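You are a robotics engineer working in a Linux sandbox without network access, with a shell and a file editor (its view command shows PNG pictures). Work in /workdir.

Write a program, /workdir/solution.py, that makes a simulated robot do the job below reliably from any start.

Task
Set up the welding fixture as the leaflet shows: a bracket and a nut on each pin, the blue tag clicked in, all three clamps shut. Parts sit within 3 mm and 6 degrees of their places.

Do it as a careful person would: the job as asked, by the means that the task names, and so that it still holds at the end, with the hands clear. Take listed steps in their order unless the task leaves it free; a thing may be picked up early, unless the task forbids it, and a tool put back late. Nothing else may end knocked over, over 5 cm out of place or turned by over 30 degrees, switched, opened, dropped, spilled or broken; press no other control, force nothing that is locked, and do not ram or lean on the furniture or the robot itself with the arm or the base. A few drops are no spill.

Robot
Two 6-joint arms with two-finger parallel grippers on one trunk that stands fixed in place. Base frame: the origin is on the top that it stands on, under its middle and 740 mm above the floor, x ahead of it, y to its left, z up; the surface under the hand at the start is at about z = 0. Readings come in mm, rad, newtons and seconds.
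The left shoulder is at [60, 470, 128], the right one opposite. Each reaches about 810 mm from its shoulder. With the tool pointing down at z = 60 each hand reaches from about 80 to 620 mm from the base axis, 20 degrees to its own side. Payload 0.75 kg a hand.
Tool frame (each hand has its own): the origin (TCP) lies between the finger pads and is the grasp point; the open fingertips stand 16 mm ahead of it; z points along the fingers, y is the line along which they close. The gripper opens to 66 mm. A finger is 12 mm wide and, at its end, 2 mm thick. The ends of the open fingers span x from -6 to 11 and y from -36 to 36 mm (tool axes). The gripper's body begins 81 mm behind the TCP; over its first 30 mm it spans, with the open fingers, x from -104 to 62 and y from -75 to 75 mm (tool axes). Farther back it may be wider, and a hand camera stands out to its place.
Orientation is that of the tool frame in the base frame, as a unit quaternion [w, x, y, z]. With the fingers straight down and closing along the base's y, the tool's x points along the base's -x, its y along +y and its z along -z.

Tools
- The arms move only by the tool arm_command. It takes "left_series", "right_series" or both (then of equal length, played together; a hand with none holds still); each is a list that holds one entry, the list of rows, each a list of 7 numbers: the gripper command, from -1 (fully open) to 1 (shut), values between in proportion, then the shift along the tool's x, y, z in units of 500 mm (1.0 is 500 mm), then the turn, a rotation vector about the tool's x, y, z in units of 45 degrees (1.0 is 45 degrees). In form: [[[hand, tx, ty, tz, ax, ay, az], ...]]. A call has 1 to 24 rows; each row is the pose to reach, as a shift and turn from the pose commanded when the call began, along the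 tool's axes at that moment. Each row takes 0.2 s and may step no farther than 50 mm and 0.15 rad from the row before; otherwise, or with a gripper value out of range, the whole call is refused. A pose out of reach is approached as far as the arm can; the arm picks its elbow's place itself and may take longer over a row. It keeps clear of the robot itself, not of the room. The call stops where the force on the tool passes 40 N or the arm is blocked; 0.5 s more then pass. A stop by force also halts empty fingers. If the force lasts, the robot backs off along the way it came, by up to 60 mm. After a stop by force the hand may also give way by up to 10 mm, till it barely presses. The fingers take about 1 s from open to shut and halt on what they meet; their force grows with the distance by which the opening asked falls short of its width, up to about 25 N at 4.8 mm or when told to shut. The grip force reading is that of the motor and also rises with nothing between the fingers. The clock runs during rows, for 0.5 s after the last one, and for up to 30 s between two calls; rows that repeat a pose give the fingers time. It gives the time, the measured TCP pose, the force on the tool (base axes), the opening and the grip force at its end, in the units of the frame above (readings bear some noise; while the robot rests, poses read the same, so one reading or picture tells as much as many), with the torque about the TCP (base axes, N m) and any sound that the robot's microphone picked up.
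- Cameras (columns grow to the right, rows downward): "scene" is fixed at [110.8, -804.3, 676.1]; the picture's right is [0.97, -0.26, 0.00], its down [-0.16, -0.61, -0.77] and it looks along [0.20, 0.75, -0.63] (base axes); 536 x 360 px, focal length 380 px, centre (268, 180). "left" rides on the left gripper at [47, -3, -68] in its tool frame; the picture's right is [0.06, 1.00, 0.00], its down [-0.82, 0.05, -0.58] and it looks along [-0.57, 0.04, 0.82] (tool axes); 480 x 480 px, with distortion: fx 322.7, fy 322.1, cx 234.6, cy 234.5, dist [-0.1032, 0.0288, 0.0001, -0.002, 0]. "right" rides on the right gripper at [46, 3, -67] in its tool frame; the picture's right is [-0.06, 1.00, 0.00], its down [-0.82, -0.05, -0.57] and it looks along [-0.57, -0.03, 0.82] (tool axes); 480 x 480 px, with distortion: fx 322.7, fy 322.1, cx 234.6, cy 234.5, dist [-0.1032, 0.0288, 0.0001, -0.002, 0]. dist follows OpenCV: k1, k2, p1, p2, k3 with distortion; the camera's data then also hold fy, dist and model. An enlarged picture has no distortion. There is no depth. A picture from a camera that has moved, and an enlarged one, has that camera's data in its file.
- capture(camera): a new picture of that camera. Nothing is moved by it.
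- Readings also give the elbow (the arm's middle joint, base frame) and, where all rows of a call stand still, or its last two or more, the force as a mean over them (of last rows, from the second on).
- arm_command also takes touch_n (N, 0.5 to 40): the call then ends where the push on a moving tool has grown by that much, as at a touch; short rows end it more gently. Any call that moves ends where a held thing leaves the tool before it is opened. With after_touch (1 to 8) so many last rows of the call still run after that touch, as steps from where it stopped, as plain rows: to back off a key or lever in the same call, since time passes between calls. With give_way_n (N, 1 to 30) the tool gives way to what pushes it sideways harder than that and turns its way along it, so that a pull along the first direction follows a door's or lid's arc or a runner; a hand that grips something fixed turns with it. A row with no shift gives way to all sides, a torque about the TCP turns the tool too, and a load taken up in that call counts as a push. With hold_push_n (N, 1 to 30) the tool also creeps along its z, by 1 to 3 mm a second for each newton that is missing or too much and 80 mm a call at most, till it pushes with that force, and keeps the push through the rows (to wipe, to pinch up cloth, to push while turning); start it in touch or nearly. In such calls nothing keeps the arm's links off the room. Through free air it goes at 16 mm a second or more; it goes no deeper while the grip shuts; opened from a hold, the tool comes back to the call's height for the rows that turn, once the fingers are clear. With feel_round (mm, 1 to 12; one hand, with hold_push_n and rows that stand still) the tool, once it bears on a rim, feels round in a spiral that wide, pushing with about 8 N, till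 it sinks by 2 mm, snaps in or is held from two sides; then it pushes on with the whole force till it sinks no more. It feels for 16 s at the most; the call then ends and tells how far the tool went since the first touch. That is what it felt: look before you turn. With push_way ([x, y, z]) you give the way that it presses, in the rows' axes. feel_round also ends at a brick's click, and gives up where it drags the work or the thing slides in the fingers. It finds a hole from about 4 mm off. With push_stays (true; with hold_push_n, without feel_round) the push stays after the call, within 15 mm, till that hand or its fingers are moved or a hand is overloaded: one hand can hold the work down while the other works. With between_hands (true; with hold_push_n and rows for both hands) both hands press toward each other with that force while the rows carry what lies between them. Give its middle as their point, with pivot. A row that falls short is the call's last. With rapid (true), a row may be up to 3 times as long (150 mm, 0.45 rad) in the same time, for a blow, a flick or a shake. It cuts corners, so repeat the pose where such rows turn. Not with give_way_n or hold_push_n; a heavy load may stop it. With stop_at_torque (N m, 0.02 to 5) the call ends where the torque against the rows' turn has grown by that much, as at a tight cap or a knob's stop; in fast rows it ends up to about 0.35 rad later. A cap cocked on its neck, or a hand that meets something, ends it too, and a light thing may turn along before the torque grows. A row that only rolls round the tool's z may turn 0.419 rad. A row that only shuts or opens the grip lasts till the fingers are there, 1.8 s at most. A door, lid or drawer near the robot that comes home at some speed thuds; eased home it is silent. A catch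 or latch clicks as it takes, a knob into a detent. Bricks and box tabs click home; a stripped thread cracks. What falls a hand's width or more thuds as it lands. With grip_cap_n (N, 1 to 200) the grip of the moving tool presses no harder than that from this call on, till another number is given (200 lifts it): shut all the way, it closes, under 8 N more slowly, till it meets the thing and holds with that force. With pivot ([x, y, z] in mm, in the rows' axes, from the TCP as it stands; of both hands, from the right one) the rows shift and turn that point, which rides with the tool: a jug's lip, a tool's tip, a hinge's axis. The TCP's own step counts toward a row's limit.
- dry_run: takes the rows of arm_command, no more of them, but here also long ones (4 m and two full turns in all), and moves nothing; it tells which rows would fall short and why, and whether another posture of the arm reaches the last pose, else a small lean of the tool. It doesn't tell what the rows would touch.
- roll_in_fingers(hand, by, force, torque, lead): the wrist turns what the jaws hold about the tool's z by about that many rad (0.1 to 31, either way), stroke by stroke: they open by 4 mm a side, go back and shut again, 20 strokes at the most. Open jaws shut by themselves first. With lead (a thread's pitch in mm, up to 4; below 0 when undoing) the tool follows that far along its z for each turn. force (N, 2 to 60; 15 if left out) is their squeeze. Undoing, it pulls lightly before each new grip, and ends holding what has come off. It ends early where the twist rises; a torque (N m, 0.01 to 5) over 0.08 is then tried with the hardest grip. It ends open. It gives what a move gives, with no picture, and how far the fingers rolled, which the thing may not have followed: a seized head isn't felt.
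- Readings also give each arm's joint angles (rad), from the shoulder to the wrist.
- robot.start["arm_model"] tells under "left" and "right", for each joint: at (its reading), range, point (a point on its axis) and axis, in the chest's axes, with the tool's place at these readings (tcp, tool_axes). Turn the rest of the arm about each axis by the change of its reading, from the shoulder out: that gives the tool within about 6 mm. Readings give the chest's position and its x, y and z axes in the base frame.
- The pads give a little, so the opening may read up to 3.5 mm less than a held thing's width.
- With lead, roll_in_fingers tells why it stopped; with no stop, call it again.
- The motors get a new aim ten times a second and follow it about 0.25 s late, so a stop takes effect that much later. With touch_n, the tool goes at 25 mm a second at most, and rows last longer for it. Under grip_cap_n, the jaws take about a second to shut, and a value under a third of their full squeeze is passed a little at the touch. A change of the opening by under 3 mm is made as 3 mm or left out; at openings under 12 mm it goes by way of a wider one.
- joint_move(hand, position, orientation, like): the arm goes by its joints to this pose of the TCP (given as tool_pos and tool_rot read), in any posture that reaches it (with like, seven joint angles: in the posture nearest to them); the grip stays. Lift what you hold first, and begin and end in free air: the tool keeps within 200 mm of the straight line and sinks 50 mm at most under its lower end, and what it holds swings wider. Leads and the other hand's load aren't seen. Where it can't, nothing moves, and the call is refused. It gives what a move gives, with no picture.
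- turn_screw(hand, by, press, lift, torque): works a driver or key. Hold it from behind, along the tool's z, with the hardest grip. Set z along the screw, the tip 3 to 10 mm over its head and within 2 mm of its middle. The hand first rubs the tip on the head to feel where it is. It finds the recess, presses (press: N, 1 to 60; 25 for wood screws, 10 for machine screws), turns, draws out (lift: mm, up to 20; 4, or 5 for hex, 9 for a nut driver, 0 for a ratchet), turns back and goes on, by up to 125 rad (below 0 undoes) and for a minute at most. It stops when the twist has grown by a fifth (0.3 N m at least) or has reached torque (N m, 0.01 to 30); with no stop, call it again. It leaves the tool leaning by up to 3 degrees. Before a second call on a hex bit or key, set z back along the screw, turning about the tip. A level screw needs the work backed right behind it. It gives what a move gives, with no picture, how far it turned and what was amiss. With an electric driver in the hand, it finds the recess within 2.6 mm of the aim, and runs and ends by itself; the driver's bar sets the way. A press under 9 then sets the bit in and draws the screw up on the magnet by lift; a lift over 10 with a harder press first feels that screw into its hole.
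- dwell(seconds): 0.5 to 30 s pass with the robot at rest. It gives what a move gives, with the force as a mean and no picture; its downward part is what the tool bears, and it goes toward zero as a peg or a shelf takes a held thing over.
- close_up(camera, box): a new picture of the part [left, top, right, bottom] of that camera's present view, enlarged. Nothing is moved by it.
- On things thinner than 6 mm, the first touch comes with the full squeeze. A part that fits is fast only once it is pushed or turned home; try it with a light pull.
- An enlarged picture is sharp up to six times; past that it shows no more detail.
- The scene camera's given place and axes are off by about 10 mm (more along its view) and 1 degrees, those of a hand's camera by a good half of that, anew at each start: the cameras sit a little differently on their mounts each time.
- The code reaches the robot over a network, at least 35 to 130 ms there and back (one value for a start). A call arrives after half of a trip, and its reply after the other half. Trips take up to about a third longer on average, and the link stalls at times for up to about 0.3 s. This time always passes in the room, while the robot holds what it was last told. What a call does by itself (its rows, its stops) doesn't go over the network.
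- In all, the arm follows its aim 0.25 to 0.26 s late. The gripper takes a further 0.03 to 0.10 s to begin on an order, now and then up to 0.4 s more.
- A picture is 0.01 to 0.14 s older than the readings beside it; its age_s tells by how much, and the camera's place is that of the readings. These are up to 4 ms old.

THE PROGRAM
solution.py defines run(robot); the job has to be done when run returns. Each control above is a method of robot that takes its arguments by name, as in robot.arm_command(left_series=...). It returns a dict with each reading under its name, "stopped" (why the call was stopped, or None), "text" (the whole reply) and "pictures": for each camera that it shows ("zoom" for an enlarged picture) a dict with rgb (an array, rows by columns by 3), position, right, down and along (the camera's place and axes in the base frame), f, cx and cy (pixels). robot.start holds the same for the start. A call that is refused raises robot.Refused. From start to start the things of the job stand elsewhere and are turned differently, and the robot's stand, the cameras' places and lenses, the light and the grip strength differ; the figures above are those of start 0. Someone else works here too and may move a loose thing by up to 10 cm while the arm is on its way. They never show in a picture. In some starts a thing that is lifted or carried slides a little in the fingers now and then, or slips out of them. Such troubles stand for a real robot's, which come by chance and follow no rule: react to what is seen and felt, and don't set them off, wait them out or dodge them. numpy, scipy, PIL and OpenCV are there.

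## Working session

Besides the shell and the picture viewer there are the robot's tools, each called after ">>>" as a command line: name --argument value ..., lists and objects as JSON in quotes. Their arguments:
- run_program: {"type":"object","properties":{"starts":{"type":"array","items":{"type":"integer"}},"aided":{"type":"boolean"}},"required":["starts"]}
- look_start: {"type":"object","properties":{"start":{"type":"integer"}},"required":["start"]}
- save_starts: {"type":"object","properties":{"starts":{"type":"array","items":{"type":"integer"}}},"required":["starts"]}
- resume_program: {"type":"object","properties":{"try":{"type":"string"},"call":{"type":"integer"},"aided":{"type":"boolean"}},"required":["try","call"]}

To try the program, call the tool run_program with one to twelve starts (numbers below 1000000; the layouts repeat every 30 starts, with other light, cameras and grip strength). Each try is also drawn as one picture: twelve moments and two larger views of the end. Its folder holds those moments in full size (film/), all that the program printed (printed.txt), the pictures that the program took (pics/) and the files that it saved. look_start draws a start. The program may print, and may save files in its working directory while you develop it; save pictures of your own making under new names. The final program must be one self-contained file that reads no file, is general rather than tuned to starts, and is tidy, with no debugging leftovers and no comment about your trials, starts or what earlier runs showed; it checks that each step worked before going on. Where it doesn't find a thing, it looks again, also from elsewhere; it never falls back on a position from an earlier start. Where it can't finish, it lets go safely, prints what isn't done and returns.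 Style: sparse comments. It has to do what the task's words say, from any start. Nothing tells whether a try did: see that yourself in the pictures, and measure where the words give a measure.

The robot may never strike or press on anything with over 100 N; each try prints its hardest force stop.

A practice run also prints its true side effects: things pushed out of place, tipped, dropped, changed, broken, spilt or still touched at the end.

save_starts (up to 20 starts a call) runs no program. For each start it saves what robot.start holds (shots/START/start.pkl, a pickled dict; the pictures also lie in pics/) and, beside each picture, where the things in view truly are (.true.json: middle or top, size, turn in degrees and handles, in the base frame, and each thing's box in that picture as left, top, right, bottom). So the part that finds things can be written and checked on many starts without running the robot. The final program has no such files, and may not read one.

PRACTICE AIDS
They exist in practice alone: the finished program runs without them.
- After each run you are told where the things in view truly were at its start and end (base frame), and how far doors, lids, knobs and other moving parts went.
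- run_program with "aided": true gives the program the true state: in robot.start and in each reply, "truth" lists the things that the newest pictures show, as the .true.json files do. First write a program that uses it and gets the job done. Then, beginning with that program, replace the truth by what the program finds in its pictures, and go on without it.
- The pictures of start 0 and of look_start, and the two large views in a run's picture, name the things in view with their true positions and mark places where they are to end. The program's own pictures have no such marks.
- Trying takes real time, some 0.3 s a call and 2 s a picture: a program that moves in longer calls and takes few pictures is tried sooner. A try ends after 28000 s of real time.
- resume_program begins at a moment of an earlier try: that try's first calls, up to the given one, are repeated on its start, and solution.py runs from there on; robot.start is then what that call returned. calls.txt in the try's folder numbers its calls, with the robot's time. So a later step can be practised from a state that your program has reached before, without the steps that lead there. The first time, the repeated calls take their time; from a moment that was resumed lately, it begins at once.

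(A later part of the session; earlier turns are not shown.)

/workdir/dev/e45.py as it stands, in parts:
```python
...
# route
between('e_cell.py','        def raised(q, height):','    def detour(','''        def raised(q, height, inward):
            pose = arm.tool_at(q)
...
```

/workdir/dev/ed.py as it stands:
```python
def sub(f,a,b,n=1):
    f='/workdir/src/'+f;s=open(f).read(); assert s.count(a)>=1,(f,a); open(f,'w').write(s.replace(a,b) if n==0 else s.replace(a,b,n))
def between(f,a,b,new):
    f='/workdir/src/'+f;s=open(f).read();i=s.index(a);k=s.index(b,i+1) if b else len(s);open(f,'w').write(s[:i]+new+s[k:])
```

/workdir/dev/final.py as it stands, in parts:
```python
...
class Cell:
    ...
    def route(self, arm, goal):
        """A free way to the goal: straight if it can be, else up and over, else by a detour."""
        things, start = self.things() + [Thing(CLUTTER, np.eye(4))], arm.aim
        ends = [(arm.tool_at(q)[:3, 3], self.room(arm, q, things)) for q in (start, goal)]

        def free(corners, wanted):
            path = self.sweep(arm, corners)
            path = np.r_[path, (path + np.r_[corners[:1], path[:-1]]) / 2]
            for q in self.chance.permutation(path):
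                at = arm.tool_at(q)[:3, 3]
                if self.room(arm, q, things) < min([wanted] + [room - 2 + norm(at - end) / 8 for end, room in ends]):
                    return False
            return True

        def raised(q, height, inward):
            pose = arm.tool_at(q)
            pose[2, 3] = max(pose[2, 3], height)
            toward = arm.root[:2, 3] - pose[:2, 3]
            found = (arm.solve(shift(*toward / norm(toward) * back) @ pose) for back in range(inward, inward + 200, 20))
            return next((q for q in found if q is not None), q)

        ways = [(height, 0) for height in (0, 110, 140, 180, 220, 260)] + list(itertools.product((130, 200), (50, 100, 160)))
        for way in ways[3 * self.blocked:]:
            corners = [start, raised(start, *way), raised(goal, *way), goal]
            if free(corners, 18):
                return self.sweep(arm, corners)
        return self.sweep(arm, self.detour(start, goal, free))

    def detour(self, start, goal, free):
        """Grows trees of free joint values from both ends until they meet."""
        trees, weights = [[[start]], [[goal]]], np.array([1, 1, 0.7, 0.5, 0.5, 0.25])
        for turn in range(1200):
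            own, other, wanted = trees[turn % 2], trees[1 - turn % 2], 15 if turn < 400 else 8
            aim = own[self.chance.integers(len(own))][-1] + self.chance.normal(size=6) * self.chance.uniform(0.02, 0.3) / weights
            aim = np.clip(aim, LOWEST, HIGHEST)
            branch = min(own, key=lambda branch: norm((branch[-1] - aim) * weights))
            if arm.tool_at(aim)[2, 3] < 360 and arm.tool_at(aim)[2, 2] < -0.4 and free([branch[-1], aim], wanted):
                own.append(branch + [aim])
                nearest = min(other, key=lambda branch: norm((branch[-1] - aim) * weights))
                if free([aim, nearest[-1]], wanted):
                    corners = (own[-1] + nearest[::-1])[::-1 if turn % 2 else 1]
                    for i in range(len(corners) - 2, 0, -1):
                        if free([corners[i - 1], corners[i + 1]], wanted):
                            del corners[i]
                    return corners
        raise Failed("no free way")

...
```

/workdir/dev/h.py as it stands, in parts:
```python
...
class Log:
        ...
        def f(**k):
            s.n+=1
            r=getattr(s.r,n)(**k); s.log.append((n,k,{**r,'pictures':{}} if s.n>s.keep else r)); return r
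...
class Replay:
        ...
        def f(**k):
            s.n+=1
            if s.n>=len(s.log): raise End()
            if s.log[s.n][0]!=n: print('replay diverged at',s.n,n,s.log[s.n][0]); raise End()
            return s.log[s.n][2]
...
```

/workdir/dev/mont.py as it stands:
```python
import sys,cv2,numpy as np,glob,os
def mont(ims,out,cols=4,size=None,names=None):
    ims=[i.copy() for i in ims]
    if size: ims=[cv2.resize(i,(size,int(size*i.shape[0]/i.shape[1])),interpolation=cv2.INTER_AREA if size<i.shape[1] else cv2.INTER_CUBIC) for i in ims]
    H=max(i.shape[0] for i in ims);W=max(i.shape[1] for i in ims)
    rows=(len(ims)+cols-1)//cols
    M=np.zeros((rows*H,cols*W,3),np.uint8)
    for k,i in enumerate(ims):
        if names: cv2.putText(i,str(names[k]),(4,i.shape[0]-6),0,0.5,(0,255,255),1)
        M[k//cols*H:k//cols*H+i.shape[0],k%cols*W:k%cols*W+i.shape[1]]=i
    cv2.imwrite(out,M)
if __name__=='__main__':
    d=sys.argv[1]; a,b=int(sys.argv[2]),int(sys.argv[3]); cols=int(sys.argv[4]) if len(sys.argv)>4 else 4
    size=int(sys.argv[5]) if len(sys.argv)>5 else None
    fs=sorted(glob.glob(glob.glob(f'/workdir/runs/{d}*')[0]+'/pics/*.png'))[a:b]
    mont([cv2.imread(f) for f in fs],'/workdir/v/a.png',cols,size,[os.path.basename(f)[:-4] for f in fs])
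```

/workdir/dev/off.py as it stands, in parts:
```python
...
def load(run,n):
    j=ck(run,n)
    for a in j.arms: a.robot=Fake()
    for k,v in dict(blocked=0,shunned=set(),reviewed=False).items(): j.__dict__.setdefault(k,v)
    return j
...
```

```bash
cd /workdir/src; sed -n 1,290p h_job.py
```

```text
# ---------------------------------------------------------------- the job

class Place:
    """Where a part belongs, how deep it goes in there, and the rim or the other place's part that centres it."""

    def __init__(self, name, pose, depth, on=None, rim=None):
        self.kind, self.nominal, self.depth, self.on = KINDS[name], pose, depth, on
        self.rim = rim and Shape([np.r_[rim, np.array(rim) - UP]], [rim], step=1)
        self.part = None

    @property
    def pose(self):
        pose = self.nominal.copy()
        if self.on and self.on.part:
            pose[:2, 3] = self.on.part.pose[:2, 3]
        return pose


class Lost(Failed):
    def __init__(self, part):
        super().__init__(f"the {part.kind.name} is not where it was")
        self.part = part


class Load:
    """A part in the fingers, and its seat in the tool's frame."""

    def __init__(self, part, grasp, seat):
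        self.part, self.width, self.firm, self.seat = part, grasp.width, grasp.firm, seat

    def grasps(self, depth):
        return [Grasp(shift(z=drop) @ inv(self.seat), self.width, 0.0, self.firm, drop)
                for drop in (0, 2, 4, 7, 10, 14) if drop <= max(2, depth / 2)]


def fixture_places():
    tag = Place("tag", shift(*TAG_PLACE, TOP - 9), 9, rim=ring(12.8, 9).tolist())
    electrodes = [Place("electrode", shift(0, y, TOP - 10), 10, rim=ring(15.8, 10).tolist()) for y in STATIONS]
    pins = [Place("pin", under.nominal, 30, under) for under in electrodes]
    blocks = [Place("block", shift(SLOT_X, y, TOP - 10) @ rz(math.pi / 2), 10, rim=frame(-40.2, 40.2, -12.6, 12.6, 10))
              for y in STATIONS]
    brackets = [Place("bracket", pin.nominal @ shift(z=30) @ rz(math.pi), 23, pin) for pin in pins]
    nuts = [Place("nut", pin.nominal @ shift(z=33), 20, pin) for pin in pins]
    return [tag] + electrodes + pins + blocks + brackets + nuts


class Job(Bench):
    def __init__(self, robot):
        super().__init__(robot)
        self.places = fixture_places()
        self.surveyed, self.errand, self.shunned = False, None, set()
        self.clicked, self.presses, self.reviewed = False, 0, False

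    def spare(self, name):
        return [part for part in self.parts(name) if all(place.part is not part for place in self.places)]

    def stopovers(self, part):
        """Places where a part can wait for another hand or grasp; one that has fallen over may be laid down again."""
        kind, name = part.kind, part.kind.name
        turns = [0] if kind.shape.radius < 30 else [math.pi / 2, -math.pi / 2][:1 + (name == "bracket")]
        rests = [rz(turn) for turn in turns if name != "pin"]
        rests += [rz(turn * math.pi / 3) @ kind.rests[-1] for turn in range(6 // len(kind.flips)) if part.lying]
        spots = [(-52, y, TOP) for y in range(-125, 126, 25)] + [(-135, y, 0) for y in range(-150, 151, 50)]
        found = [place for place in self.places if name == "pin" and place.kind is kind and not place.part]
        for spot, rest in itertools.product(spots, rests):
            pose = shift(*spot) @ shift(*-apply(rest, kind.shape.centre)[:2]) @ rest
            points = apply(pose, kind.cloud)
            if (all(thing.gap(points) > (4 if thing in self.loose and spot[2] else 12)
                    for thing in self.things(part, self.plate))
                    and (abs(points[:, 1]).max() < 175 and norm(points[:, :2] - TAG_PLACE).min() > 12 if spot[2]
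                         else self.plate.gap(points) > 12)):
                found.append(Place(name, pose, 0))
        return found

    def site(self, part, at, spare, thorough=False):
        return Site(self.things(part), at.pose, at.depth, spare, part.kind, thorough)

    def relays(self, part, end):
        """For each stopover from which the part can go on to the end: the cost of that, the place and its site."""
        found = []
        for stop in self.stopovers(part):
            cost, onward = best_transfer(self.arms, part.kind.grasps, [end, self.site(part, stop, 10)])
            if onward:
                found.append((cost + RELAY_COST, stop, self.site(part, stop, 6)))
        return sorted(found, key=lambda entry: entry[0])

    def plan(self, part, place):
        """Berths of the part's next move toward its place, and the place where that move ends."""
        end, kind = self.site(part, place, 6), part.kind
        relays = functools.cache(lambda: self.relays(part, end))
        other = kind.across if part.lying else kind.awkward
        for choice, spare in ((kind.grasps, 10), (kind.grasps, 5), (other, 9), (other, 4)):
            awkward, choice = choice is other, [grasp for grasp in choice if grasp not in self.shunned]
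            start, goal = self.site(part, part, spare, awkward), place
            cost, berths = (math.inf, None) if awkward else best_transfer(self.arms, choice, [start, end])
            if cost > RELAY_COST + 0.3 and best_transfer(self.arms, choice, [start])[1]:
                for onward, stop, site in relays():
                    first, found = best_transfer(self.arms, choice, [start, site], cost - onward)
                    if found:
                        cost, berths, goal = first + onward, found, stop
            if berths:
                return *berths, goal
        raise Failed(f"no hand can bring the {kind.name} to its place")

    def approach(self, berth):
        arm = berth.arm
        self.travel(arm, arm.solve(berth.tool(berth.length), slack=0.12))
        arm.berth = berth

    def sight(self, arm, part, reach):
        """Measures where a resting part is, from close by or else from elsewhere; returns the view that showed it."""
        for side in (None, math.pi / 2, -math.pi / 2):
            if side is None:
                view = arm.look(part.corners, reach + 5)
            else:
                self.back_out(arm)
                top = np.r_[apply(part.pose, part.shape.centre)[:2], part.corners[:, 2].max()]
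                view, reach = self.view_of(top, 200, side, [part]), max(reach, 5)
            if view:
                others = self.things(part)
                fit = view.locate(part, others, reach)
                self.trace("take", view, part, fit)  #D
                if fit.count > 20 and fit.share > 0.5 and fit.share + view.filled(part.kind, fit.pose, others) > 1.2:
                    part.move(fit.pose)
                    return view
                if fit.count > 40 and part.pose[2, 3] < 5 and not part.stock:
                    break
        raise Lost(part)

    def back_out(self, arm):
        berth, arm.berth = arm.berth, None
        if berth:
            berth.leave()

    def take(self, part, berth):
        arm, kind = berth.arm, part.kind
        arm.opening = berth.opening
        part.pose = berth.pose
        self.approach(berth)
        holder = next((holder for holder in self.parts("holder") if part in holder.stock), None)
        above = min(part.corners[:, 2].max() - apply(berth.tool(), (3, 0, 16))[2] + 6, 25)
        for thing, reach in ((holder, 10), (part, 3 if holder else 10), (part, 3))[not holder:]:
            self.sight(arm, thing, reach)
            berth.pose = part.pose
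            if not arm.berth:
                self.approach(berth)
            if thing is part:
                arm.learn(0.7)
            if thing is part and norm(berth.reached) > above + 10:
                arm.slide(berth.tool(max(above, berth.bend)), berth.tool(above))
        self.shunned.add(berth.grasp)
        if not arm.land(berth.tool(min(7, above)), berth.tool(), 1.5):
            raise Failed(f"the fingers did not get round the {kind.name}")
        off = to_vector(inv(arm.tool) @ berth.tool())
        arm.grip(0)
        print("  grip", kind.name, off * (1, 1, 1, 57, 57, 57), arm.width)  #D
        if not berth.grasp.width - (4.5 if berth.grasp.firm else 10) < arm.width < berth.grasp.width + 4:
            raise Failed(f"the {kind.name} is not in the fingers")
        arm.load = Load(part, berth.grasp, from_vector(off * (1, 0, 1, 0, 1, 0)) @ inv(berth.grasp.pose))
        self.shunned.clear()
        if holder:
            holder.stock.remove(part)
        berth.leave()

    def see_load(self, arm, guide=None):
        """Measures how the part sits in the fingers, and where the part is that it goes into."""
        load, others = arm.load, self.things()
        part, kind = load.part, load.part.kind
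        part.pose = arm.tool @ load.seat
        view = arm.look(np.r_[part.corners, guide.corners] if guide else part.corners, 6)
        askew, pad = math.atan(load.seat[2, 1] / load.seat[1, 1]), np.array([3, 0, 9])
        seats = [load.seat, shift(*pad) @ rx(-askew) @ shift(*-pad) @ load.seat][:1 if load.firm else 2]
        best = Fit(part.pose)
        for (reach, turn), seat in itertools.product(((2, 0), (6, 0.15), (14, 0.4)), seats):
            if best.share < 0.8:
                axes = shift(*apply(inv(seat), pad)) @ rotation(inv(seat)) @ rx(math.pi / 2)
                spread = (reach, reach, 1.5, 0.01 if load.firm else 0.1, kind.play, 0.04 + turn)
                fit = view.measure(kind.shape, view.tool @ seat, others, spread, reach, turn, axes)
                best = fit if fit.share > best.share + 0.04 else best
        self.trace("load", view, part, best)  #D
        if best.share < 0.5:
            raise Failed(f"the {kind.name} is not seen in the fingers")
        part.pose, load.seat = best.pose, inv(view.tool) @ best.pose
        if guide:
            fit = view.measure(guide.shape, guide.pose, self.things(guide) + [part], (2, 2, 0.1, 1e-4, 1e-4, 1e-4), 2.5)
            self.trace("under", view, guide, fit)  #D
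            if fit.count > 22 and fit.share > 0.65:
                guide.pose = fit.pose

    def reseat(self, berth, site):
        """Makes up for the way the part now sits in the fingers."""
        trial = copy.copy(berth)
        for trial.grasp in berth.arm.load.grasps(site.depth):
            if site.clear(trial, -2) < math.inf:
                berth.grasp, berth.length = trial.grasp, trial.length
                return
        raise Failed(f"the {site.kind.name} has slid too far in the fingers")

    def put(self, berth, place):
        """Brings the held part over the place, finds the way in, sets it down and lets go."""
        arm, part, depth = berth.arm, berth.arm.load.part, place.depth
        guide = Thing(place.rim, place.pose) if place.rim else place.on and place.on.part
        site = Site(self.things(part), berth.pose, depth, 6, part.kind)
        self.approach(berth)
        self.see_load(arm, guide)
        planned = berth.tool(berth.length)
        self.reseat(berth, site)
        if norm(to_vector(inv(planned) @ berth.tool(berth.length))[3:]) > 0.12:
            self.approach(berth)
        arm.learn(0.7)
        for turn in range(5):
            berth.centre_on(guide)
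            over = depth - berth.grasp.drop + 7
            arm.land(berth.tool(over + 5), berth.tool(over), 2.8)
            if depth:
                seat = arm.load.seat
                self.see_load(arm, guide)
                # A part that hung on the rim has tipped toward the side where there is room.
                tipped = (part.pose - arm.tool @ seat)[:2, 2]
                if turn and place.rim and norm(tipped) > 0.025:
                    place.nominal = guide.pose = shift(*tipped / norm(tipped)) @ guide.pose
                self.reseat(berth, site)
            berth.centre_on(guide)
            print("  over", berth.reached)  #D
            if norm(arm.tool[:3, 3] - arm.tool_at(arm.aim)[:3, 3]) < 5:
                arm.learn(0.5)
            self.trace("over", berth)  #D
            if self.enter(berth, depth - berth.grasp.drop, 0.6 + 0.3 * turn) if depth else self.lower(berth, (0, 0)):
                break
        else:
            raise Failed(f"the {part.kind.name} does not go in")
        part.pose, part.depth, arm.load = berth.pose, depth, None
        arm.grip(berth.opening)
        berth.leave()
        arm.grip(berth.opening + 14)
        proud = self.sight(arm, part, 3 if depth else 8).proud(Thing(part.shape, berth.pose), self.things(part))
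        print("  proud", proud)  #D
        if depth and (apart(part.pose, berth.pose) > 2.8 or proud > 6):
            raise Failed(f"the {part.kind.name} is not in its place")
        if guide:
            part.pose[:2, 3] = guide.pose[:2, 3]

    def lower(self, berth, aside):
        """Sets down a part that has found its way in; tells whether it got all the way down."""
        for push, within in ((3, 1.5), (7, 2.3)):
            berth.arm.slide(berth.tool(-push, aside), step=3.5)
            print("  down", berth.reached, berth.arm.force)  #D
            if berth.reached[2] < within:
                return True
        return False

    def enter(self, berth, depth, spread):
        """Taps round the opening, each time where it most likely is; tells whether the part went in and down."""
        arm, holes = berth.arm, self.chance.normal(size=(300, 2)) * spread
        odds, aim, trim = np.ones(len(holes)), np.zeros(2), np.zeros(2)

        def sinks(by):
            arm.slide(berth.tool(depth - by, aim + trim), step=3.5)
            if berth.reached[2] > depth + 1.5 or depth - by / 2 < berth.reached[2] < depth - 1.5:
                arm.slide(berth.tool(depth - by - 4, aim + trim), step=3.5)
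            print("  press", by, aim + trim, berth.reached - (0, 0, depth), arm.force)  #D
            miss = aim - berth.reached[:2]
            trim[:] += miss * np.interp(norm(miss), (0.7, 1.8), (0.5, 0.9))
            return berth.reached[2] < depth - by * 0.6

        for attempt in range(4):
            if attempt:
                arm.slide(berth.tool(depth + 7, aim + trim), hold=1)
            if sinks(5) and (depth < 15 or sinks(12)):
                return self.lower(berth, aim + trim)
            odds *= np.where(norm(holes - berth.reached[:2]) < 0.6, 0.2, 1)
            aim = holes[((norm(holes[:, None] - holes) < 0.9) @ odds).argmax()]
        return False

    def click_in(self, tag):
        """Presses on the tag's top with the shut fingertips until it snaps."""
        button = KINDS["button"]
        site = Site(self.things(tag), tag.pose, 1, 0, button)
        _, berths = best_transfer(self.arms, button.grasps, [site])
        if not berths:
            raise Failed("no hand can press the tag")
        berth, arm = berths[0], berths[0].arm
        self.presses += 1
        arm.heard.clear()
        self.approach(berth)
        arm.grip(0)
        arm.learn()
        arm.slide(berth.tool(6))
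        arm.learn()
        for push in range(4, 50, 3):
```

```bash
cd /workdir/src; sed -n 290,550p h_job.py; cat ../dev/h.py
```

```text
        for push in range(4, 50, 3):
            stop = arm.follow(arm.line([berth.tool(-push)], 3))
            print("  press", push, arm.tool[:3, 3] - berth.tool()[:3, 3], arm.force, arm.heard)  #D
            if stop or arm.heard or arm.force[2] > 34:
                break
        self.clicked = bool(arm.heard)
        berth.leave()

    def carry_on(self, arm, place):
        """Berth and place for a part that is still held after some trouble."""
        load, end = arm.load, self.site(arm.load.part, place, 6)
        self.see_load(arm)
        goals = [(0.0, place, end)] if load.firm and self.setbacks < 2 else []
        for _, goal, site in itertools.chain(goals, *(self.relays(load.part, end) for _ in [0])):
            for grasp in load.grasps(goal.depth):
                berth = site.berth(arm, grasp)
                if berth:
                    return berth, goal
        raise Failed(f"there is no place to set the {load.part.kind.name} down")

    def fill(self, kind):
        """Moves a part of the kind to an empty place, or to a stopover on the way there."""
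        empty = [place for place in self.places if place.kind is kind and not place.part]
        holding = next((arm for arm in self.arms if arm.load), None)
        if self.errand is None or self.errand[0] not in self.loose:
            pairs = zip(sorted(self.spare(kind.name), key=lambda part: part.pose[1, 3]), empty)
            self.errand = max(pairs, key=lambda pair: apart(pair[0].pose, pair[1].pose))
        part, place = self.errand
        if holding:
            put, goal = self.carry_on(holding, place)
        else:
            pick, put, goal = self.plan(part, place)
            print("move", kind.name, pick.arm.side, goal is place, round(pick.cost + put.cost, 2), round(math.degrees(math.acos(-pick.grasp.pose[2, 2]))))  #D
            self.take(part, pick)
        put.arm.heard.clear()
        self.put(put, goal)
        self.setbacks = 0
        if goal is place:
            place.part, self.errand = part, None
            self.clicked |= kind.name == "tag" and any("snap" in sound for sound in put.arm.heard)

    def plan_swing(self, lever, start):
        """The arm, its pose for each angle of the lever, and the berths before and after."""
        pivot, others, options = shift(*lever.pose[:3, 3]), self.things(lever), []
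        angles = np.linspace(start, math.pi / 2 + 0.15, 8)
        for arm, radius, roll, first, last, yaw in itertools.product(
                self.arms, (62, 52), ROLLS, (0, 0.2, -0.2, 0.35), (0, 0.1, 0.2, 0.3, 0.4), (0, math.pi)):
            def grasp(angle, radius=radius, roll=roll, first=first, last=last, yaw=yaw):
                pitch = np.interp(angle, (0, math.pi / 2), (first, last))
                return Grasp(shift(radius) @ rx(roll) @ ry(angle - pitch) @ pointing_down(yaw) @ shift(-3, 0, -5),
                             18 + 10 * abs(roll))

            path = [arm.solve(pivot @ ry(-angle) @ grasp(angle).pose) for angle in angles]
            if all(q is not None for q in path) and abs(np.diff(path, axis=0)).max() < 0.6:
                cost = 3 * roll ** 2 + first ** 2 + last ** 2 + max(map(reach_cost, path)) + (62 - radius) / 100
                # A nearly straight elbow that has to bend reads its own friction as a great force.
                elbow = np.array(path)[:, 2]
                cost += 8 * np.maximum(0, np.diff(elbow) + 0.004) @ np.maximum(0, 1.25 - elbow[1:])
                options.append((cost, arm, grasp, path))
        best = (math.inf,)
        for cost, arm, grasp, path in sorted(options, key=lambda option: option[0]):
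            if cost < best[0]:
                room = min(arm.gaps(q, grasp(angle).width, others + [Thing(LEVER_ARM, pivot @ ry(-angle))]).min()
                           for q, angle in zip(path, angles))
                berths = [Site(others + [Thing(LEVER, pivot @ ry(-angle))], pivot @ ry(-angle), 0, 12).berth(arm, grasp(angle))
                          for angle in (start, math.pi / 2) if room > 1]
                if berths and all(berths):
                    cost += max(0, 1 - room / 8) ** 2 + sum(berth.cost for berth in berths) / 4
                    best = min(best, (cost, grasp, *berths), key=lambda option: option[0])
        if len(best) == 1:
            raise Failed("no hand reaches a clamp")
        return best[1:]

    def lever_angle(self, lever, view):
        """The angle at which the view shows the lever's red handle, if it shows it."""
        pivot, others = shift(*lever.pose[:3, 3]), self.things(lever)
        angles = np.radians(np.arange(-10, 101, 2))
        shares = np.array([view.filled(KINDS["handle"], pivot @ ry(-angle), others) for angle in angles])
        print("  lever", np.degrees(angles[shares > shares.max() - 0.05].mean()), shares.max())  #D
        return angles[shares > shares.max() - 0.05].mean() if shares.max() > 0.6 else None

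    def see_lever(self, lever):
        pivot = shift(*lever.pose[:3, 3])
        for side in (math.pi / 2, -math.pi / 2, None):
            view = self.view_of(apply(pivot, (20, 0, 50)), 220, side, [lever])
            angle = view and self.lever_angle(lever, view)
            if angle is not None:
                self.trace("lever", view, lever, Fit(pivot @ ry(-angle)))  #D
                lever.pose = pivot @ ry(-(math.pi / 2 if angle > 1.48 else angle if angle > 0.08 else 0))
                return
        raise Failed("a clamp's handle is not seen")

    def swing(self, arm, pivot, grasp):
        """Swings the gripped handle upright and pushes on until it clicks; returns the angle that it reached."""
        def reached():
            return math.atan2(*apply(inv(pivot) @ arm.tool, (3, 0, 5))[[2, 0]])

        def tool(angle):
            upright = min(angle, math.pi / 2)
            return shift(60 * (upright - angle)) @ pivot @ ry(-upright) @ grasp(upright).pose

        aim, stops = reached(), 0
        arm.heard.clear()
        while aim < 2 and stops < 6 and not (arm.heard and aim > 1.2):
            step = 0.17 if aim < 1.15 else 0.06
            stop = arm.follow(arm.line([tool(aim + step / 2), tool(aim + step)], 8))
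            aim += step
            print("  swing", round(np.degrees(aim)), round(np.degrees(reached()), 1), arm.force, arm.width, arm.heard, stop and stop[:50])  #D
            if stop:
                aim, stops = reached(), stops + (3 if aim > 1.2 else 1)
        return reached()

    def shut(self, lever):
        """Takes the clamp's handle and swings it shut."""
        pivot, start = shift(*lever.pose[:3, 3]), math.atan2(lever.pose[2, 0], lever.pose[0, 0])
        grasp, before, after = self.plan_swing(lever, start)
        arm = before.arm
        print("shut", arm.side, before.grasp.pose[:3, 2], before.cost, after.cost)  #D
        arm.opening = before.opening
        self.approach(before)
        arm.learn(0.7)
        arm.slide(before.tool(max(20, before.bend)))
        arm.learn(0.7)
        if not arm.land(before.tool(7), before.tool(), 2):
            raise Failed("the fingers did not get round a clamp's handle")
        arm.grip(0)
        print("  grip", arm.width)  #D
        if not 13 < arm.width < 25:
            raise Failed("a clamp's handle is not in the fingers")
        self.trace("over", before)  #D
        angle = self.swing(arm, pivot, grasp)
        if angle < 1.3:
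            after = Berth(arm, pivot @ ry(-angle), grasp(angle), 12, UP, -arm.tool[:3, 2])
            after.length = 30
        arm.berth, lever.pose = after, after.pose @ ry(0.1)
        arm.follow(arm.line([after.tool()], 4))
        arm.grip(after.opening)
        after.leave()
        self.see_lever(lever)

    def review(self):
        """A last look over the fixture, and a closer one at any clamp that seems to have come open."""
        self.reviewed = True
        view = self.view_of(np.array([45, 0, 50]), 330)
        for lever in self.levers if view else ():
            angle = self.lever_angle(lever, view)
            self.trace("lever", view, lever, Fit(lever.pose))  #D
            if angle is not None and angle < 1.2:
                self.see_lever(lever)

    def set_down(self, arm):
        """Lowers whatever the fingers hold onto a free spot until it touches, and lets go."""
        if not arm.load:
            return
        part = arm.load.part
        part.pose, things = arm.tool @ arm.load.seat, self.things()
        spots = [np.array([x, y, 0]) for x in range(-200, 241, 40) for y in range(-400, 401, 40)]
        for spot in sorted(spots, key=lambda spot: norm(spot - part.pose[:3, 3])):
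            if gaps(things, ring(part.shape.radius, 10, *spot[:2], 12), 10).min() > 5 < gaps(things, spot[None], 10).min():
                goals = [shift(*spot[:2], z) @ pointing_down(yaw) for yaw in [heading(arm.root) + math.pi / 2 * arm.sign] for z in (90, 17)]
                path = [arm.solve(goal) for goal in goals]
                if all(q is not None and arm.gaps(q, WIDEST, things)[1:].min() > 10 for q in path):
                    self.travel(arm, path[0])
                    arm.follow(arm.line(goals[1:], 4), touch_n=12)
                    part.pose, arm.load = arm.tool @ arm.load.seat, None
                    arm.grip(arm.width + 12)
                    arm.slide(goals[0])
                    self.forget(part)
                    return

    def free_hand(self, arm):
        """Notes whether the load is gone, lets go of anything else and draws back."""
        arm.settle()
        if arm.load and arm.width < max(1, arm.load.width - 10):
            part, arm.load.part.pose, arm.load = arm.load.part, arm.tool @ arm.load.seat, None
            self.forget(part)
        if arm.berth and not arm.load:
            arm.grip(max(arm.berth.opening, arm.width + 6))
        self.back_out(arm)

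    def recover(self, trouble):
        """Gets the hand free after a step has failed, and takes note of what has gone astray."""
        self.setbacks += 1
        if isinstance(trouble, Lost):
            self.forget(trouble.part)
        if self.active:
            self.free_hand(self.active)
            if self.setbacks > 3:
                self.set_down(self.active)

    def undone(self):
        """What is left to do, in the leaflet's order."""
        steps = [(f"{place.kind.name} into its place", functools.partial(self.fill, place.kind))
                 for place in self.places if not place.part]
        tag = self.places[0].part
        if tag and not self.clicked and self.presses < 3:
            steps.insert(0, ("tag clicked in", functools.partial(self.click_in, tag)))
        return steps + [("clamp shut", functools.partial(self.shut, lever))
                        for lever in self.levers if lever.pose[2, 0] < 0.999]

    def next_step(self):
        if not self.undone():
            self.review()
        elif not self.surveyed:
            self.find_fixture()
            views = self.survey()
            self.surveyed, self.setbacks = True, 0
            self.trace("step")  #D
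            self.search(views=views)
        elif self.missing():
            self.search(self.last_seen)
        elif self.slots:
            self.stock(self.parts("holder")[0])
        else:
            self.undone()[0][1]()

    def work(self):
        trouble = None
        for _ in range(150):
            try:
                if trouble:
                    self.recover(trouble)
                trouble = None
                self.trace("step")  #D
                if self.reviewed and not self.undone():
                    return
                self.next_step()
            except Failed as error:
                print("trouble:", error)
                trouble = error
                if self.setbacks > 7:
                    raise

    def withdraw(self):
        """Sets down what is still held and takes the hand out of the way."""
        arm = self.active
        for step in (self.free_hand, self.set_down, self.park) if arm else ():
            try:
                step(arm)
            except (Failed, arm.robot.Refused) as error:
                print("trouble:", error)

    def trace(self, *args): pass  #D


def run(robot):
    cv2.setNumThreads(1)
    job = Job(robot)
    try:
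        job.work()
    except (Failed, robot.Refused) as error:
        print("Giving up:", error)
        job.withdraw()
    left = collections.Counter(what for what, _ in job.undone())
    print("Not done: " + ", ".join(f"{count} x {what}" for what, count in left.items()) if left else "The fixture is set up.")
# development harness: logging, replay, overlays
import sys,pickle,glob,time,copy,os
sys.path.insert(0,'/workdir/dev')
import core
from core import *
from mont import mont
np.set_printoptions(precision=2,suppress=True,linewidth=200)
class Log:
    keep=0
    def __init__(s,robot): s.r=robot; s.log=[('start',{},robot.start)]; s.start=robot.start; s.Refused=robot.Refused; s.n=0; s.views=[]
    def __getattr__(s,n):
        if n.startswith('__'): raise AttributeError(n)
        def f(**k):
            s.n+=1
            r=getattr(s.r,n)(**k); s.log.append((n,k,{**r,'pictures':{}} if s.n>s.keep else r)); return r
        return f
    def __reduce__(s): return (type(None),())
    def save(s): pickle.dump(s.log,open('log.pkl','wb'))
class End(BaseException): pass
class Replay:
    class Refused(Exception): pass
    def __init__(s,run):
        s.log=pickle.load(open(rundir(run)+'/log.pkl','rb')); s.start=s.log[0][2]; s.n=0
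    def __reduce__(s): return (type(None),())
    def __getattr__(s,n):
        if n.startswith('__'): raise AttributeError(n)
        def f(**k):
            s.n+=1
            if s.n>=len(s.log): raise End()
            if s.log[s.n][0]!=n: print('replay diverged at',s.n,n,s.log[s.n][0]); raise End()
            return s.log[s.n][2]
        return f
def rundir(run): return glob.glob(f'/workdir/runs/{run}')[0] if '_' in run else glob.glob(f'/workdir/runs/{run}*')[0]
def draw(view,items,scale=1,gam=.7,crop=None,others=()):
    im=((view.rgb[...,::-1]/255.)**gam*255).astype(np.uint8);o=np.zeros(2)
    if crop is not None:
        c,h=crop;o=np.clip(np.round(c).astype(int)-h,0,480-2*h);im=im[o[1]:o[1]+2*h,o[0]:o[0]+2*h]
    im=cv2.resize(im,None,fx=scale,fy=scale,interpolation=cv2.INTER_CUBIC)
    for shape,pose,col in items:
        if not shape.lines: continue
        P,_=view.edges(shape,pose,others)
        for u in view.project(pose,P): cv2.circle(im,tuple(np.round(((u-o+.5)*scale-.5)*4).astype(int).tolist()),3,col,-1,cv2.LINE_AA,2)
    return im
def f2(v): return '['+' '.join(f'{x:.1f}' for x in v)+']'
DEG=np.array([1,1,1,57.3,57.3,57.3])
def refresh(j):
    for p in j.loose: p.kind=KINDS[p.kind.name];p.shape=p.kind.shape
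    for p in j.places: p.kind=KINDS[p.kind.name]
    j.plate.shape=PLATE
    for t in j.levers: t.shape=LEVER;t.pose[0,3]=PIVOT_X
    j.leaflet.shape=LEAFLET;j.mast.shape=MAST
    for t in j.feet: t.shape=ARM_FOOT
    for t,sh in zip(getattr(j,'walls',[]),WALLS): t.shape=sh
    return j
def ck(run,n): return refresh(pickle.load(open(rundir(run)+f'/ck_{n}.pkl','rb')))
class Dev:
    """tracing and checkpoints for a Job"""
    def __init__(s,robot,ckpt=None):
        s.R=Log(robot);s.k=0;s.base=0;s.out=open('trace.txt','w')
        if ckpt:
            s.job=pickle.load(open(glob.glob(f'/workdir/runs/{ckpt[0]}*/ck_{ckpt[1]}.pkl')[0],'rb'));s.base=ckpt[1]
            for a in s.job.arms:
                a.robot=s.R;a.berth=getattr(a,"berth",None)
                if not hasattr(a,'lens'): a.lens=pickle.load(open('/workdir/shots/6/start.pkl','rb'))['pictures'][a.side]
                if a.load: a.load.part.kind=KINDS[a.load.part.kind.name]
            refresh(s.job)
            for k,v in dict(blocked=0,shunned=set(),reviewed=False,errand=None,setbacks=0,clicked=True,presses=0,slots=[],last_seen=None).items(): s.job.__dict__.setdefault(k,v)
            if not hasattr(s.job.loose[0],'stock'):
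                for t in s.job.fixed+s.job.loose: t.stock=[]
                s.job.parts('holder')[0].stock=s.job.spare('pin')+s.job.spare('nut')
            for p in s.job.loose: p.kind=KINDS[p.kind.name];p.shape=p.kind.shape
            for p in s.job.places: p.kind=KINDS[p.kind.name]
        else: s.job=None
        Job.trace=lambda job,*a: (setattr(s,'job',job),s.trace(*a))
        core.print=s.note
    @property
    def n(s): return s.base+s.R.n
    def note(s,*a):
        print(s.n,*[f2(x) if isinstance(x,np.ndarray) else x for x in a],file=s.out,flush=True)
        if isinstance(a[0],str) and a[0].startswith(('trouble','Giving','Not done','The fix')): print(s.n,*a)
    def trace(s,tag,view=None,part=None,fit=None):
        if tag=='step': s.ckpt('step');return
        if tag=='over': s.job.berth=view;s.ckpt('over');return
        if tag=='search':
            s.k+=1;s.note(f'#{s.k}',tag,view.arm.side[0],[k.name for k in s.job.missing()])
            im=draw(view,[(t.shape,t.pose,(0,255,255)) for t in s.job.loose]);cv2.putText(im,f'{s.k} {tag}',(4,18),0,.6,(0,255,0),2)
            cv2.imwrite(f'tr_{s.k:03d}.jpg',im)
            pickle.dump((tag,view.rgb,view.camera,view.tool,view.focal,view.middle,view.width,None,None,None),open(f'tr_{s.k:03d}.pkl','wb'));return
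        s.k+=1;d=to_vector(inv(part.pose)@fit.pose)*DEG
        s.note(f'#{s.k}',tag,part.kind.name if part.kind else '',view.arm.side[0],f2(d),fit.count,f'{fit.share:.2f}',part.kind and f'{view.filled(part.kind,fit.pose,s.job.things(part)):.2f}',f'x{view.focal[0]/322:.1f}')
        im=draw(view,[(part.shape,fit.pose,(0,255,255))],others=s.job.things(part));cv2.putText(im,f'{s.k} {tag}',(4,18),0,.6,(0,255,0),2)
        cv2.imwrite(f'tr_{s.k:03d}.jpg',im)
        pickle.dump((tag,view.rgb,view.camera,view.tool,view.focal,view.middle,view.width,part.kind and part.kind.name,part.pose,fit.pose),open(f'tr_{s.k:03d}.pkl','wb'))
    def ckpt(s,why=''):
        pickle.dump(s.job,open(f'ck_{s.n}.pkl','wb'));s.note('ckpt',why)
def skipping():
    rec=Job.recover
    def recover(j,trouble):
        rec(j,trouble)
        if (j.setbacks>2 or 'not found' in str(trouble)) and j.errand and not any(a.load for a in j.arms):
            part,place=j.errand;core.print('trouble: SKIP',part.kind.name);j.errand=None;j.setbacks=0
            if part in j.loose: j.loose.remove(part);j.fixed.insert(3,part)
            for o in j.loose: o.stock=[p for p in o.stock if p is not part]
            COUNTS[part.kind.name]-=1
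            j.places=[p for p in j.places if p is not place and p.on is not place and not (p.on and p.on.on is place)]
    Job.recover=recover
def go(robot,ckpt=None):
    D=Dev(robot,ckpt);j=D.job
    try:
        if ckpt:
            try:
                j.work()
            except Failed as e: print('giving up',e)
            j.withdraw();print([w for w,_ in j.undone()])
        else: core.run(D.R)
    finally: D.R.save()
def trmont(run,ks,cols=4,size=400,out='/workdir/v/a.png'):
    mont([cv2.imread(f'{rundir(run)}/tr_{k:03d}.jpg') for k in ks],out,cols,size)
def trview(run,k):
    tag,rgb,cam,tool,focal,middle,width,kind,p0,p1=pickle.load(open(f'{rundir(run)}/tr_{k:03d}.pkl','rb'))
    v=View.__new__(View);v.rgb,v.camera,v.tool,v.focal,v.middle,v.width=rgb,cam,tool,focal,middle,width;v.eye=cam[:3,3];v.size=np.array(rgb.shape[1::-1])
    v.fingers=[Thing(shape,tool@shift(y=side*width/2)) for side,shape in FINGERS.items()]
    return v,kind,p0,p1
def dropping(counts,seed,tilt=('tag','electrode')):
    """dev only: lets go of parts during the first lift"""
    rng=np.random.default_rng(seed);leave=Berth.leave;done=set()
    def f(b):
        a=b.arm
        if a.load and counts.get(a.load.part.kind.name,0)>0 and id(a.load.part) not in done:
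            name=a.load.part.kind.name;counts[name]-=1;done.add(id(a.load.part))
            h=min(rng.uniform(22,48),b.length);T=b.tool(h);a.slide(b.tool(min(h,b.bend)),T)
            if name in tilt:
                for s in (1,-1):
                    U=T@ry(s*0.7)
                    if U[2,2]<-0.45 and a.solve(U) is not None: a.slide(U);T=U;break
            v=np.r_[rng.normal(size=2)*1.5,3]
            w=a.width;a.opening=min(w+9,66);a.slide(shift(*v*3)@T,step=3,hold=3)
            a.grip(0);core.print('trouble: DROPPED',name,round(h))
            a.slide(b.tool(b.length))
            raise Failed('the held thing left the tool')
        leave(b)
    Berth.leave=f
```

```bash
cd /workdir/dev; python3 - <<'E'
from ed import *
sub('e_cell.py','self.detour(start, goal, free))','self.detour(arm, start, goal, free))')
sub('e_cell.py','def detour(self, start, goal, free):','def detour(self, arm, start, goal, free):')
E
cat > names.py <<'E'
# undefined / unused name check
import sys,ast,builtins,symtable,collections
src=open(sys.argv[1]).read();top=symtable.symtable(src,'f','exec')
G={s.get_name() for s in top.get_symbols() if s.is_assigned() or s.is_imported() or s.is_namespace()}
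used=set()
def walk(t,path):
    for s in t.get_symbols():
        n=s.get_name()
        if s.is_global() and s.is_referenced():
            used.add(n)
            if n not in G and not hasattr(builtins,n): print('UNDEFINED',n,'in',path)
        if t.get_type()=='function' and s.is_local() and not s.is_referenced() and n not in('_','self') and not n.startswith('.') and not any(n in c.get_frees() for c in allkids(t) if c.get_type()=='function'): print('unused local',n,'in',path)
    for c in t.get_children(): walk(c,path+'.'+c.get_name())
def allkids(t):
    for c in t.get_children():
        yield c; yield from allkids(c)
walk(top,'')
for s in top.get_symbols():
    if s.is_referenced(): used.add(s.get_name())
print('unused globals',sorted(G-used))
tree=ast.parse(src);load=collections.Counter();store=set();defs=set()
for n in ast.walk(tree):
    if isinstance(n,ast.Attribute): (store.add(n.attr) if isinstance(n.ctx,ast.Store) else load.update([n.attr]))
    if isinstance(n,ast.ClassDef): defs|={f.name for f in n.body if isinstance(f,ast.FunctionDef)}
print('attrs never read',sorted(a for a in store|defs if not load[a] and not a.startswith('__')))
print('self attrs never set',sorted({n.attr for n in ast.walk(tree) if isinstance(n,ast.Attribute) and isinstance(n.value,ast.Name) and n.value.id in('self','arm','berth','site','view','part','place','kind','load','grasp','fit','thing')}-store-defs))
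E
python3 build.py; python3 names.py final.py; cat build.py; cd ../runs; grep -H "left the tool" 0*/printed.txt | grep -v "^043" | cut -c1-150 | head -30
```

```text
unused local side in .block_shape
unused local side in .finger_shape
unused local z in .cross_grasps
unused local width in .cross_grasps
unused local depth in .cross_grasps
unused local image in .View.scan
unused local cut in .View.match
unused local others in .View.proud
unused local axes in .View.proud
unused local total in .find_plate
unused local others in .find_leaflet
unused local slope in .find_leaflet
unused local up in .find_leaflet
unused local across in .find_leaflet
unused local out in .find_leaflet
unused local opening in .Arm.body
unused local without in .Cell.things
unused local held in .Cell.things
unused local at in .Cell.sweep
unused local at in .Cell.route.free
unused local q in .Cell.calibrate.lambda
unused local name in .Bench.parts
unused local known in .Bench.missing
unused local turn in .Bench.stock
unused local step in .Site.__init__
unused local depth in .Load.grasps
unused local view in .Job.lever_angle
unused local pivot in .Job.lever_angle
unused local others in .Job.lever_angle
unused globals ['finger_shape', 'run']
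attrs never read []
self attrs never set []
import glob,sys,re
src='\n\n\n'.join(open(f).read().strip('\n') for f in sorted(glob.glob('/workdir/src/[a-z]_*.py')))+'\n'
open('/workdir/dev/core.py','w').write(src)
clean=''.join(l for l in src.splitlines(True) if not l.rstrip().endswith('#D'))
clean=re.sub(r'\n{4,}','\n\n\n',clean)
open('/workdir/dev/final.py','w').write(clean)
compile(clean,'final','exec')
if 'final' in sys.argv: open('/workdir/solution.py','w').write(clean)
if 'dev' in sys.argv: open('/workdir/solution.py','w').write('''import sys,os; os.environ['OMP_NUM_THREADS']='1'; os.environ['OPENBLAS_NUM_THREADS']='1'; sys.path.insert(0,'/workdir/dev')
from h import *
def run(robot): cv2.setNumThreads(1); go(robot)
''')
039_start1/printed.txt:310 trouble: stopped in row 11 (right hand): the held thing left the tool; the commanded pose is now the measured one
040_start1/printed.txt:467 trouble: stopped in row 5 (left hand): the held thing left the tool; the commanded pose is now the measured one
040_start4/printed.txt:421 trouble: stopped in row 6 (right hand): the held thing left the tool; the commanded pose is now the measured one
041_start15/printed.txt:435 trouble: stopped in row 7 (right hand): the held thing left the tool; the commanded pose is now the measured one
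041_start8/printed.txt:290 trouble: stopped in row 8 (right hand): the held thing left the tool; the commanded pose is now the measured one
```

```bash
cd /workdir/dev; cat > names.py <<'E'
# undefined / unused name check
import sys,ast,builtins,dis,collections,types
src=open(sys.argv[1]).read();code=compile(src,'f','exec')
G={i.argval for i in dis.get_instructions(code) if i.opname in('STORE_NAME','STORE_GLOBAL')};used=set()
def walk(c):
    ins=list(dis.get_instructions(c));own={i.argval for i in ins if i.opname=='STORE_NAME'}
    for i in ins:
        if i.opname in('LOAD_GLOBAL','LOAD_NAME'):
            used.add(i.argval)
            if i.argval not in G|own and not hasattr(builtins,i.argval): print('UNDEFINED',i.argval,'in',c.co_qualname)
    ld=set()
    for i in ins:
        if i.opname.startswith(('LOAD_FAST','LOAD_DEREF','LOAD_CLOSURE','STORE_FAST_LOAD')) and 'CLEAR' not in i.opname: ld|=set(i.argval) if isinstance(i.argval,tuple) else {i.argval}
    for n in set(c.co_varnames)-ld-{'_','self'}: print('unused local',n,'in',c.co_qualname)
    for k in c.co_consts:
        if isinstance(k,types.CodeType): walk(k)
walk(code);print('unused globals',sorted(G-used))
tree=ast.parse(src);load=collections.Counter();store=set();defs=set()
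for n in ast.walk(tree):
    if isinstance(n,ast.Attribute): (store.add(n.attr) if isinstance(n.ctx,ast.Store) else load.update([n.attr]))
    if isinstance(n,ast.ClassDef): defs|={f.name for f in n.body if isinstance(f,ast.FunctionDef)}
print('attrs never read',sorted(a for a in store|defs if not load[a] and not a.startswith('__')))
print('attrs never set',sorted({n.attr for n in ast.walk(tree) if isinstance(n,ast.Attribute) and isinstance(n.value,ast.Name) and n.value.id in('self','arm','berth','site','view','part','place','kind','load','grasp','fit','thing')}-store-defs))
print('long lines',[i+1 for i,l in enumerate(src.splitlines()) if len(l)>130], 'lines',len(src.splitlines()))
E
python3 names.py final.py; cd ../runs; for r in 039_start1 040_start1 040_start4 041_start15 041_start8; do echo == $r; grep -B6 -A8 "left the tool" $r/trace.txt | grep -v ckpt | cut -c1-130 | grep -E "move|grip|trouble|take|search" | head -8; done
```

```text
unused globals ['__doc__', 'run']
attrs never read []
attrs never set []
long lines [199, 937, 1365, 1814] lines 1905
== 039_start1
253 #22 take electrode r [0.6 -0.3 0.6 0.0 -0.0 -0.0] 120 0.81 0.97 x3.5
302 move electrode right True 0.46 9
305 #23 take electrode r [2.1 2.4 0.1 -0.0 -0.0 0.0] 153 0.84 0.59 x3.7
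307 #24 take electrode r [0.1 0.9 0.2 -0.0 0.1 -0.0] 157 0.92 0.78 x3.1
309   grip electrode [0.0 0.1 0.1 0.1 0.4 -0.0] 29.2
310 trouble: stopped in row 11 (right hand): the held thing left the tool; the commanded pose is now the measured one
324 move electrode right True 0.07 0
326 #25 take electrode r [-2.3 -1.0 -0.0 -0.0 -0.0 -0.0] 159 0.33 0.91 x2.8
== 040_start1
457 #90 take block r [-0.1 0.4 -0.7 -0.0 0.0 -0.4] 202 0.87 0.97 x1.8
457 move bracket left False 1.27 0
461 #91 take bracket l [1.1 0.4 0.1 0.0 0.0 -0.4] 229 0.81 0.97 x1.3
463 #92 take bracket l [-0.1 -0.0 0.0 0.0 0.0 0.1] 227 0.84 0.97 x1.2
465   grip bracket [0.2 -0.4 -0.4 -0.2 0.2 -0.1] 56.2
467 trouble: stopped in row 5 (left hand): the held thing left the tool; the commanded pose is now the measured one
471 #93 search l []
471 move bracket left False 1.27 0
== 040_start4
411 #92 take bracket l [0.6 -0.7 -0.2 0.0 0.0 -0.9] 223 0.84 0.98 x1.4
411 move bracket right True 0.02 0
415 #93 take bracket r [-2.0 -0.2 0.5 -0.0 0.0 0.4] 193 0.91 1.00 x1.0
417 #94 take bracket r [0.1 -0.1 0.2 -0.0 0.0 0.0] 192 0.92 1.00 x1.0
419   grip bracket [0.6 -0.4 0.6 0.1 -0.1 0.1] 56.3
421 trouble: stopped in row 6 (right hand): the held thing left the tool; the commanded pose is now the measured one
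425 #95 search r []
425 move bracket left True 0.02 0
== 041_start15
425 move block right True 0.99 24
428 #72 take block r [0.1 0.1 0.1 0.0 -0.0 0.2] 200 0.88 1.00 x1.6
431 #73 take block r [0.0 0.1 0.2 0.0 -0.0 -0.1] 200 0.92 0.92 x1.5
433   grip block [0.7 0.2 0.4 0.2 0.2 0.4] 23.4
435 trouble: stopped in row 7 (right hand): the held thing left the tool; the commanded pose is now the measured one
440 #74 search r ['block']
443 #75 search r []
492 move block right True 0.97 24
== 041_start8
281 move electrode right True 0.07 0
284 #27 take electrode r [-0.4 0.2 0.9 0.0 0.0 -0.0] 220 0.98 0.75 x2.9
287 #28 take electrode r [0.1 -0.1 -0.1 0.0 0.0 0.0] 221 0.94 0.77 x3.1
289   grip electrode [-0.8 -0.8 0.2 0.0 0.2 -0.1] 28.8
290 trouble: stopped in row 8 (right hand): the held thing left the tool; the commanded pose is now the measured one
297 #29 search r []
297 move electrode right True 0.07 0
300 #30 take electrode r [-0.1 0.6 0.7 0.0 0.0 0.0] 220 0.97 0.74 x2.9
```

```bash
cd /workdir/runs; for r in 043_start19 043_start20 043_start23 043_start27; do echo == $r; grep -E "move|trouble" $r/trace.txt | cut -c1-100 | head -40; done
```

```text
== 043_start19
121 move tag right True 0.04 0
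124 trouble: the tag is not where it was
134 move tag left True 0.04 0
146 trouble: DROPPED tag 33
147 trouble: the held thing left the tool
155 move tag left True 0.04 0
192 move electrode right True 0.08 0
205 trouble: DROPPED electrode 24
206 trouble: the held thing left the tool
213 move electrode right True 0.2 9
239 move electrode right True 0.8 24
271 move electrode right True 0.07 0
293 move pin right True 1.07 24
307 trouble: DROPPED pin 42
308 trouble: the held thing left the tool
315 move pin right True 1.07 24
329 trouble: DROPPED pin 46
330 trouble: the held thing left the tool
390 trouble: not found: pin
391 trouble: SKIP pin
391 move pin right True 0.36 0
404 trouble: DROPPED pin 33
405 trouble: the held thing left the tool
== 043_start20
143 move tag right True 0.04 0
154 trouble: DROPPED tag 29
155 trouble: the held thing left the tool
162 move tag right True 0.04 0
192 move electrode right True 0.07 0
205 trouble: DROPPED electrode 36
206 trouble: the held thing left the tool
216 move electrode right True 0.07 0
431 move electrode right True 0.17 9
453 move electrode left True 0.21 9
479 move pin right True 0.72 17
493 trouble: DROPPED pin 25
494 trouble: the held thing left the tool
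== 043_start23
142 move tag right True 0.04 0
156 trouble: DROPPED tag 40
157 trouble: the held thing left the tool
164 move tag right True 0.04 0
257 move electrode right True 0.97 17
264 trouble: a pose is out of reach
331 move electrode right True 1.05 24
345 trouble: DROPPED electrode 25
346 trouble: the held thing left the tool
419 move electrode right True 0.33 9
441 move electrode right False 2.38 19
463 move electrode left True 0.07 0
488 move electrode right True 0.09 0
514 move pin right True 0.48 9
528 trouble: DROPPED pin 27
529 trouble: the held thing left the tool
589 trouble: not found: pin
590 trouble: SKIP pin
590 move pin right True 0.3 0
605 trouble: DROPPED pin 34
606 trouble: the held thing left the tool
656 trouble: not found: pin
657 trouble: SKIP pin
657 move pin right True 0.33 0
671 trouble: DROPPED pin 24
672 trouble: the held thing left the tool
== 043_start27
166 move tag left False 1.48 17
192 trouble: DROPPED tag 40
193 trouble: the held thing left the tool
200 move tag left True 0.93 17
203 trouble: the tag is not where it was
210 move tag left True 0.88 17
213 trouble: the tag is not where it was
216 trouble: SKIP tag
216 move electrode right True 0.45 17
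230 trouble: DROPPED electrode 30
231 trouble: the held thing left the tool
239 move electrode right True 0.44 17
267 move electrode right True 0.07 0
320 move electrode right True 0.07 0
323 trouble: the electrode is not where it was
337 move electrode right True 0.07 0
340 trouble: the electrode is not where it was
353 move electrode right True 0.07 0
356 trouble: the electrode is not where it was
359 trouble: SKIP electrode
359 move pin right True 0.74 17
365 trouble: stopped in row 5 (right hand): the force on the tool passed its limit at 49 N (the read
368 move pin right True 0.74 17
375 trouble: stopped in row 5 (right hand): the force on the tool passed its limit at 50 N (the read
378 move pin right True 0.74 17
385 trouble: stopped in row 5 (right hand): the force on the tool passed its limit at 50 N (the read
389 trouble: SKIP pin
389 move pin right True 0.32 0
395 trouble: the pin is not where it was
456 trouble: not found: pin
457 trouble: SKIP pin
457 move block right True 0.98 24
465 trouble: stopped in row 3 (right hand): the force on the tool passed its limit at 40 N (the read
468 move block right True 0.98 24
473 trouble: stopped in row 5 (right hand): the force on the tool passed its limit at 42 N (the read
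476 move block right True 0.98 24
485 trouble: stopped in row 3 (right hand): the force on the tool passed its limit at 44 N (the read
488 trouble: SKIP block
574 move block right True 1.72 24
580 trouble: stopped in row 11 (right hand): the force on the tool passed its limit at 52 N (the rea
```

```bash
cd /workdir/dev; python3 build.py final; grep -E "#[0-9]+ (take|search)" ../runs/043_start19/trace.txt | sed -n 28,62p | cut -c1-110
```

```text
298 #44 take pin r [0.2 0.2 0.2 -0.0 0.0 -0.0] 131 0.93 0.96 x3.6
301 #45 take pin r [0.1 -0.2 0.3 -0.0 0.0 -0.0] 129 0.97 0.94 x3.1
315 #46 search r []
318 #47 take holder r [-0.4 0.4 0.0 -0.0 0.0 -0.4] 95 0.93 1.00 x1.0
320 #48 take pin r [0.2 0.2 0.4 -0.0 0.0 0.0] 131 0.94 0.94 x3.6
323 #49 take pin r [-0.2 0.0 0.1 -0.0 0.0 -0.0] 129 0.96 0.98 x3.1
337 #50 search r ['pin']
340 #51 search r ['pin']
343 #52 search r ['pin']
346 #53 search r ['pin']
352 #54 search l ['pin']
356 #55 search l ['pin']
359 #56 search l ['pin']
362 #57 search l ['pin']
366 #58 search r ['pin']
369 #59 search r ['pin']
372 #60 search r ['pin']
376 #61 search r ['pin']
380 #62 search l ['pin']
384 #63 search r ['pin']
387 #64 search r ['pin']
390 #65 search r ['pin']
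394 #66 take holder r [0.1 0.4 -0.2 0.0 -0.0 -0.2] 100 0.90 1.00 x1.5
396 #67 take pin r [0.1 0.1 0.7 0.0 0.0 0.0] 128 0.92 0.96 x4.8
399 #68 take pin r [-0.5 -0.3 0.5 -0.0 0.0 -0.0] 125 0.98 0.93 x4.5
412 #69 search r ['pin']
415 #70 search r ['pin']
418 #71 search r ['pin']
421 #72 search r ['pin']
425 #73 search l ['pin']
428 #74 search l ['pin']
431 #75 search l ['pin']
```

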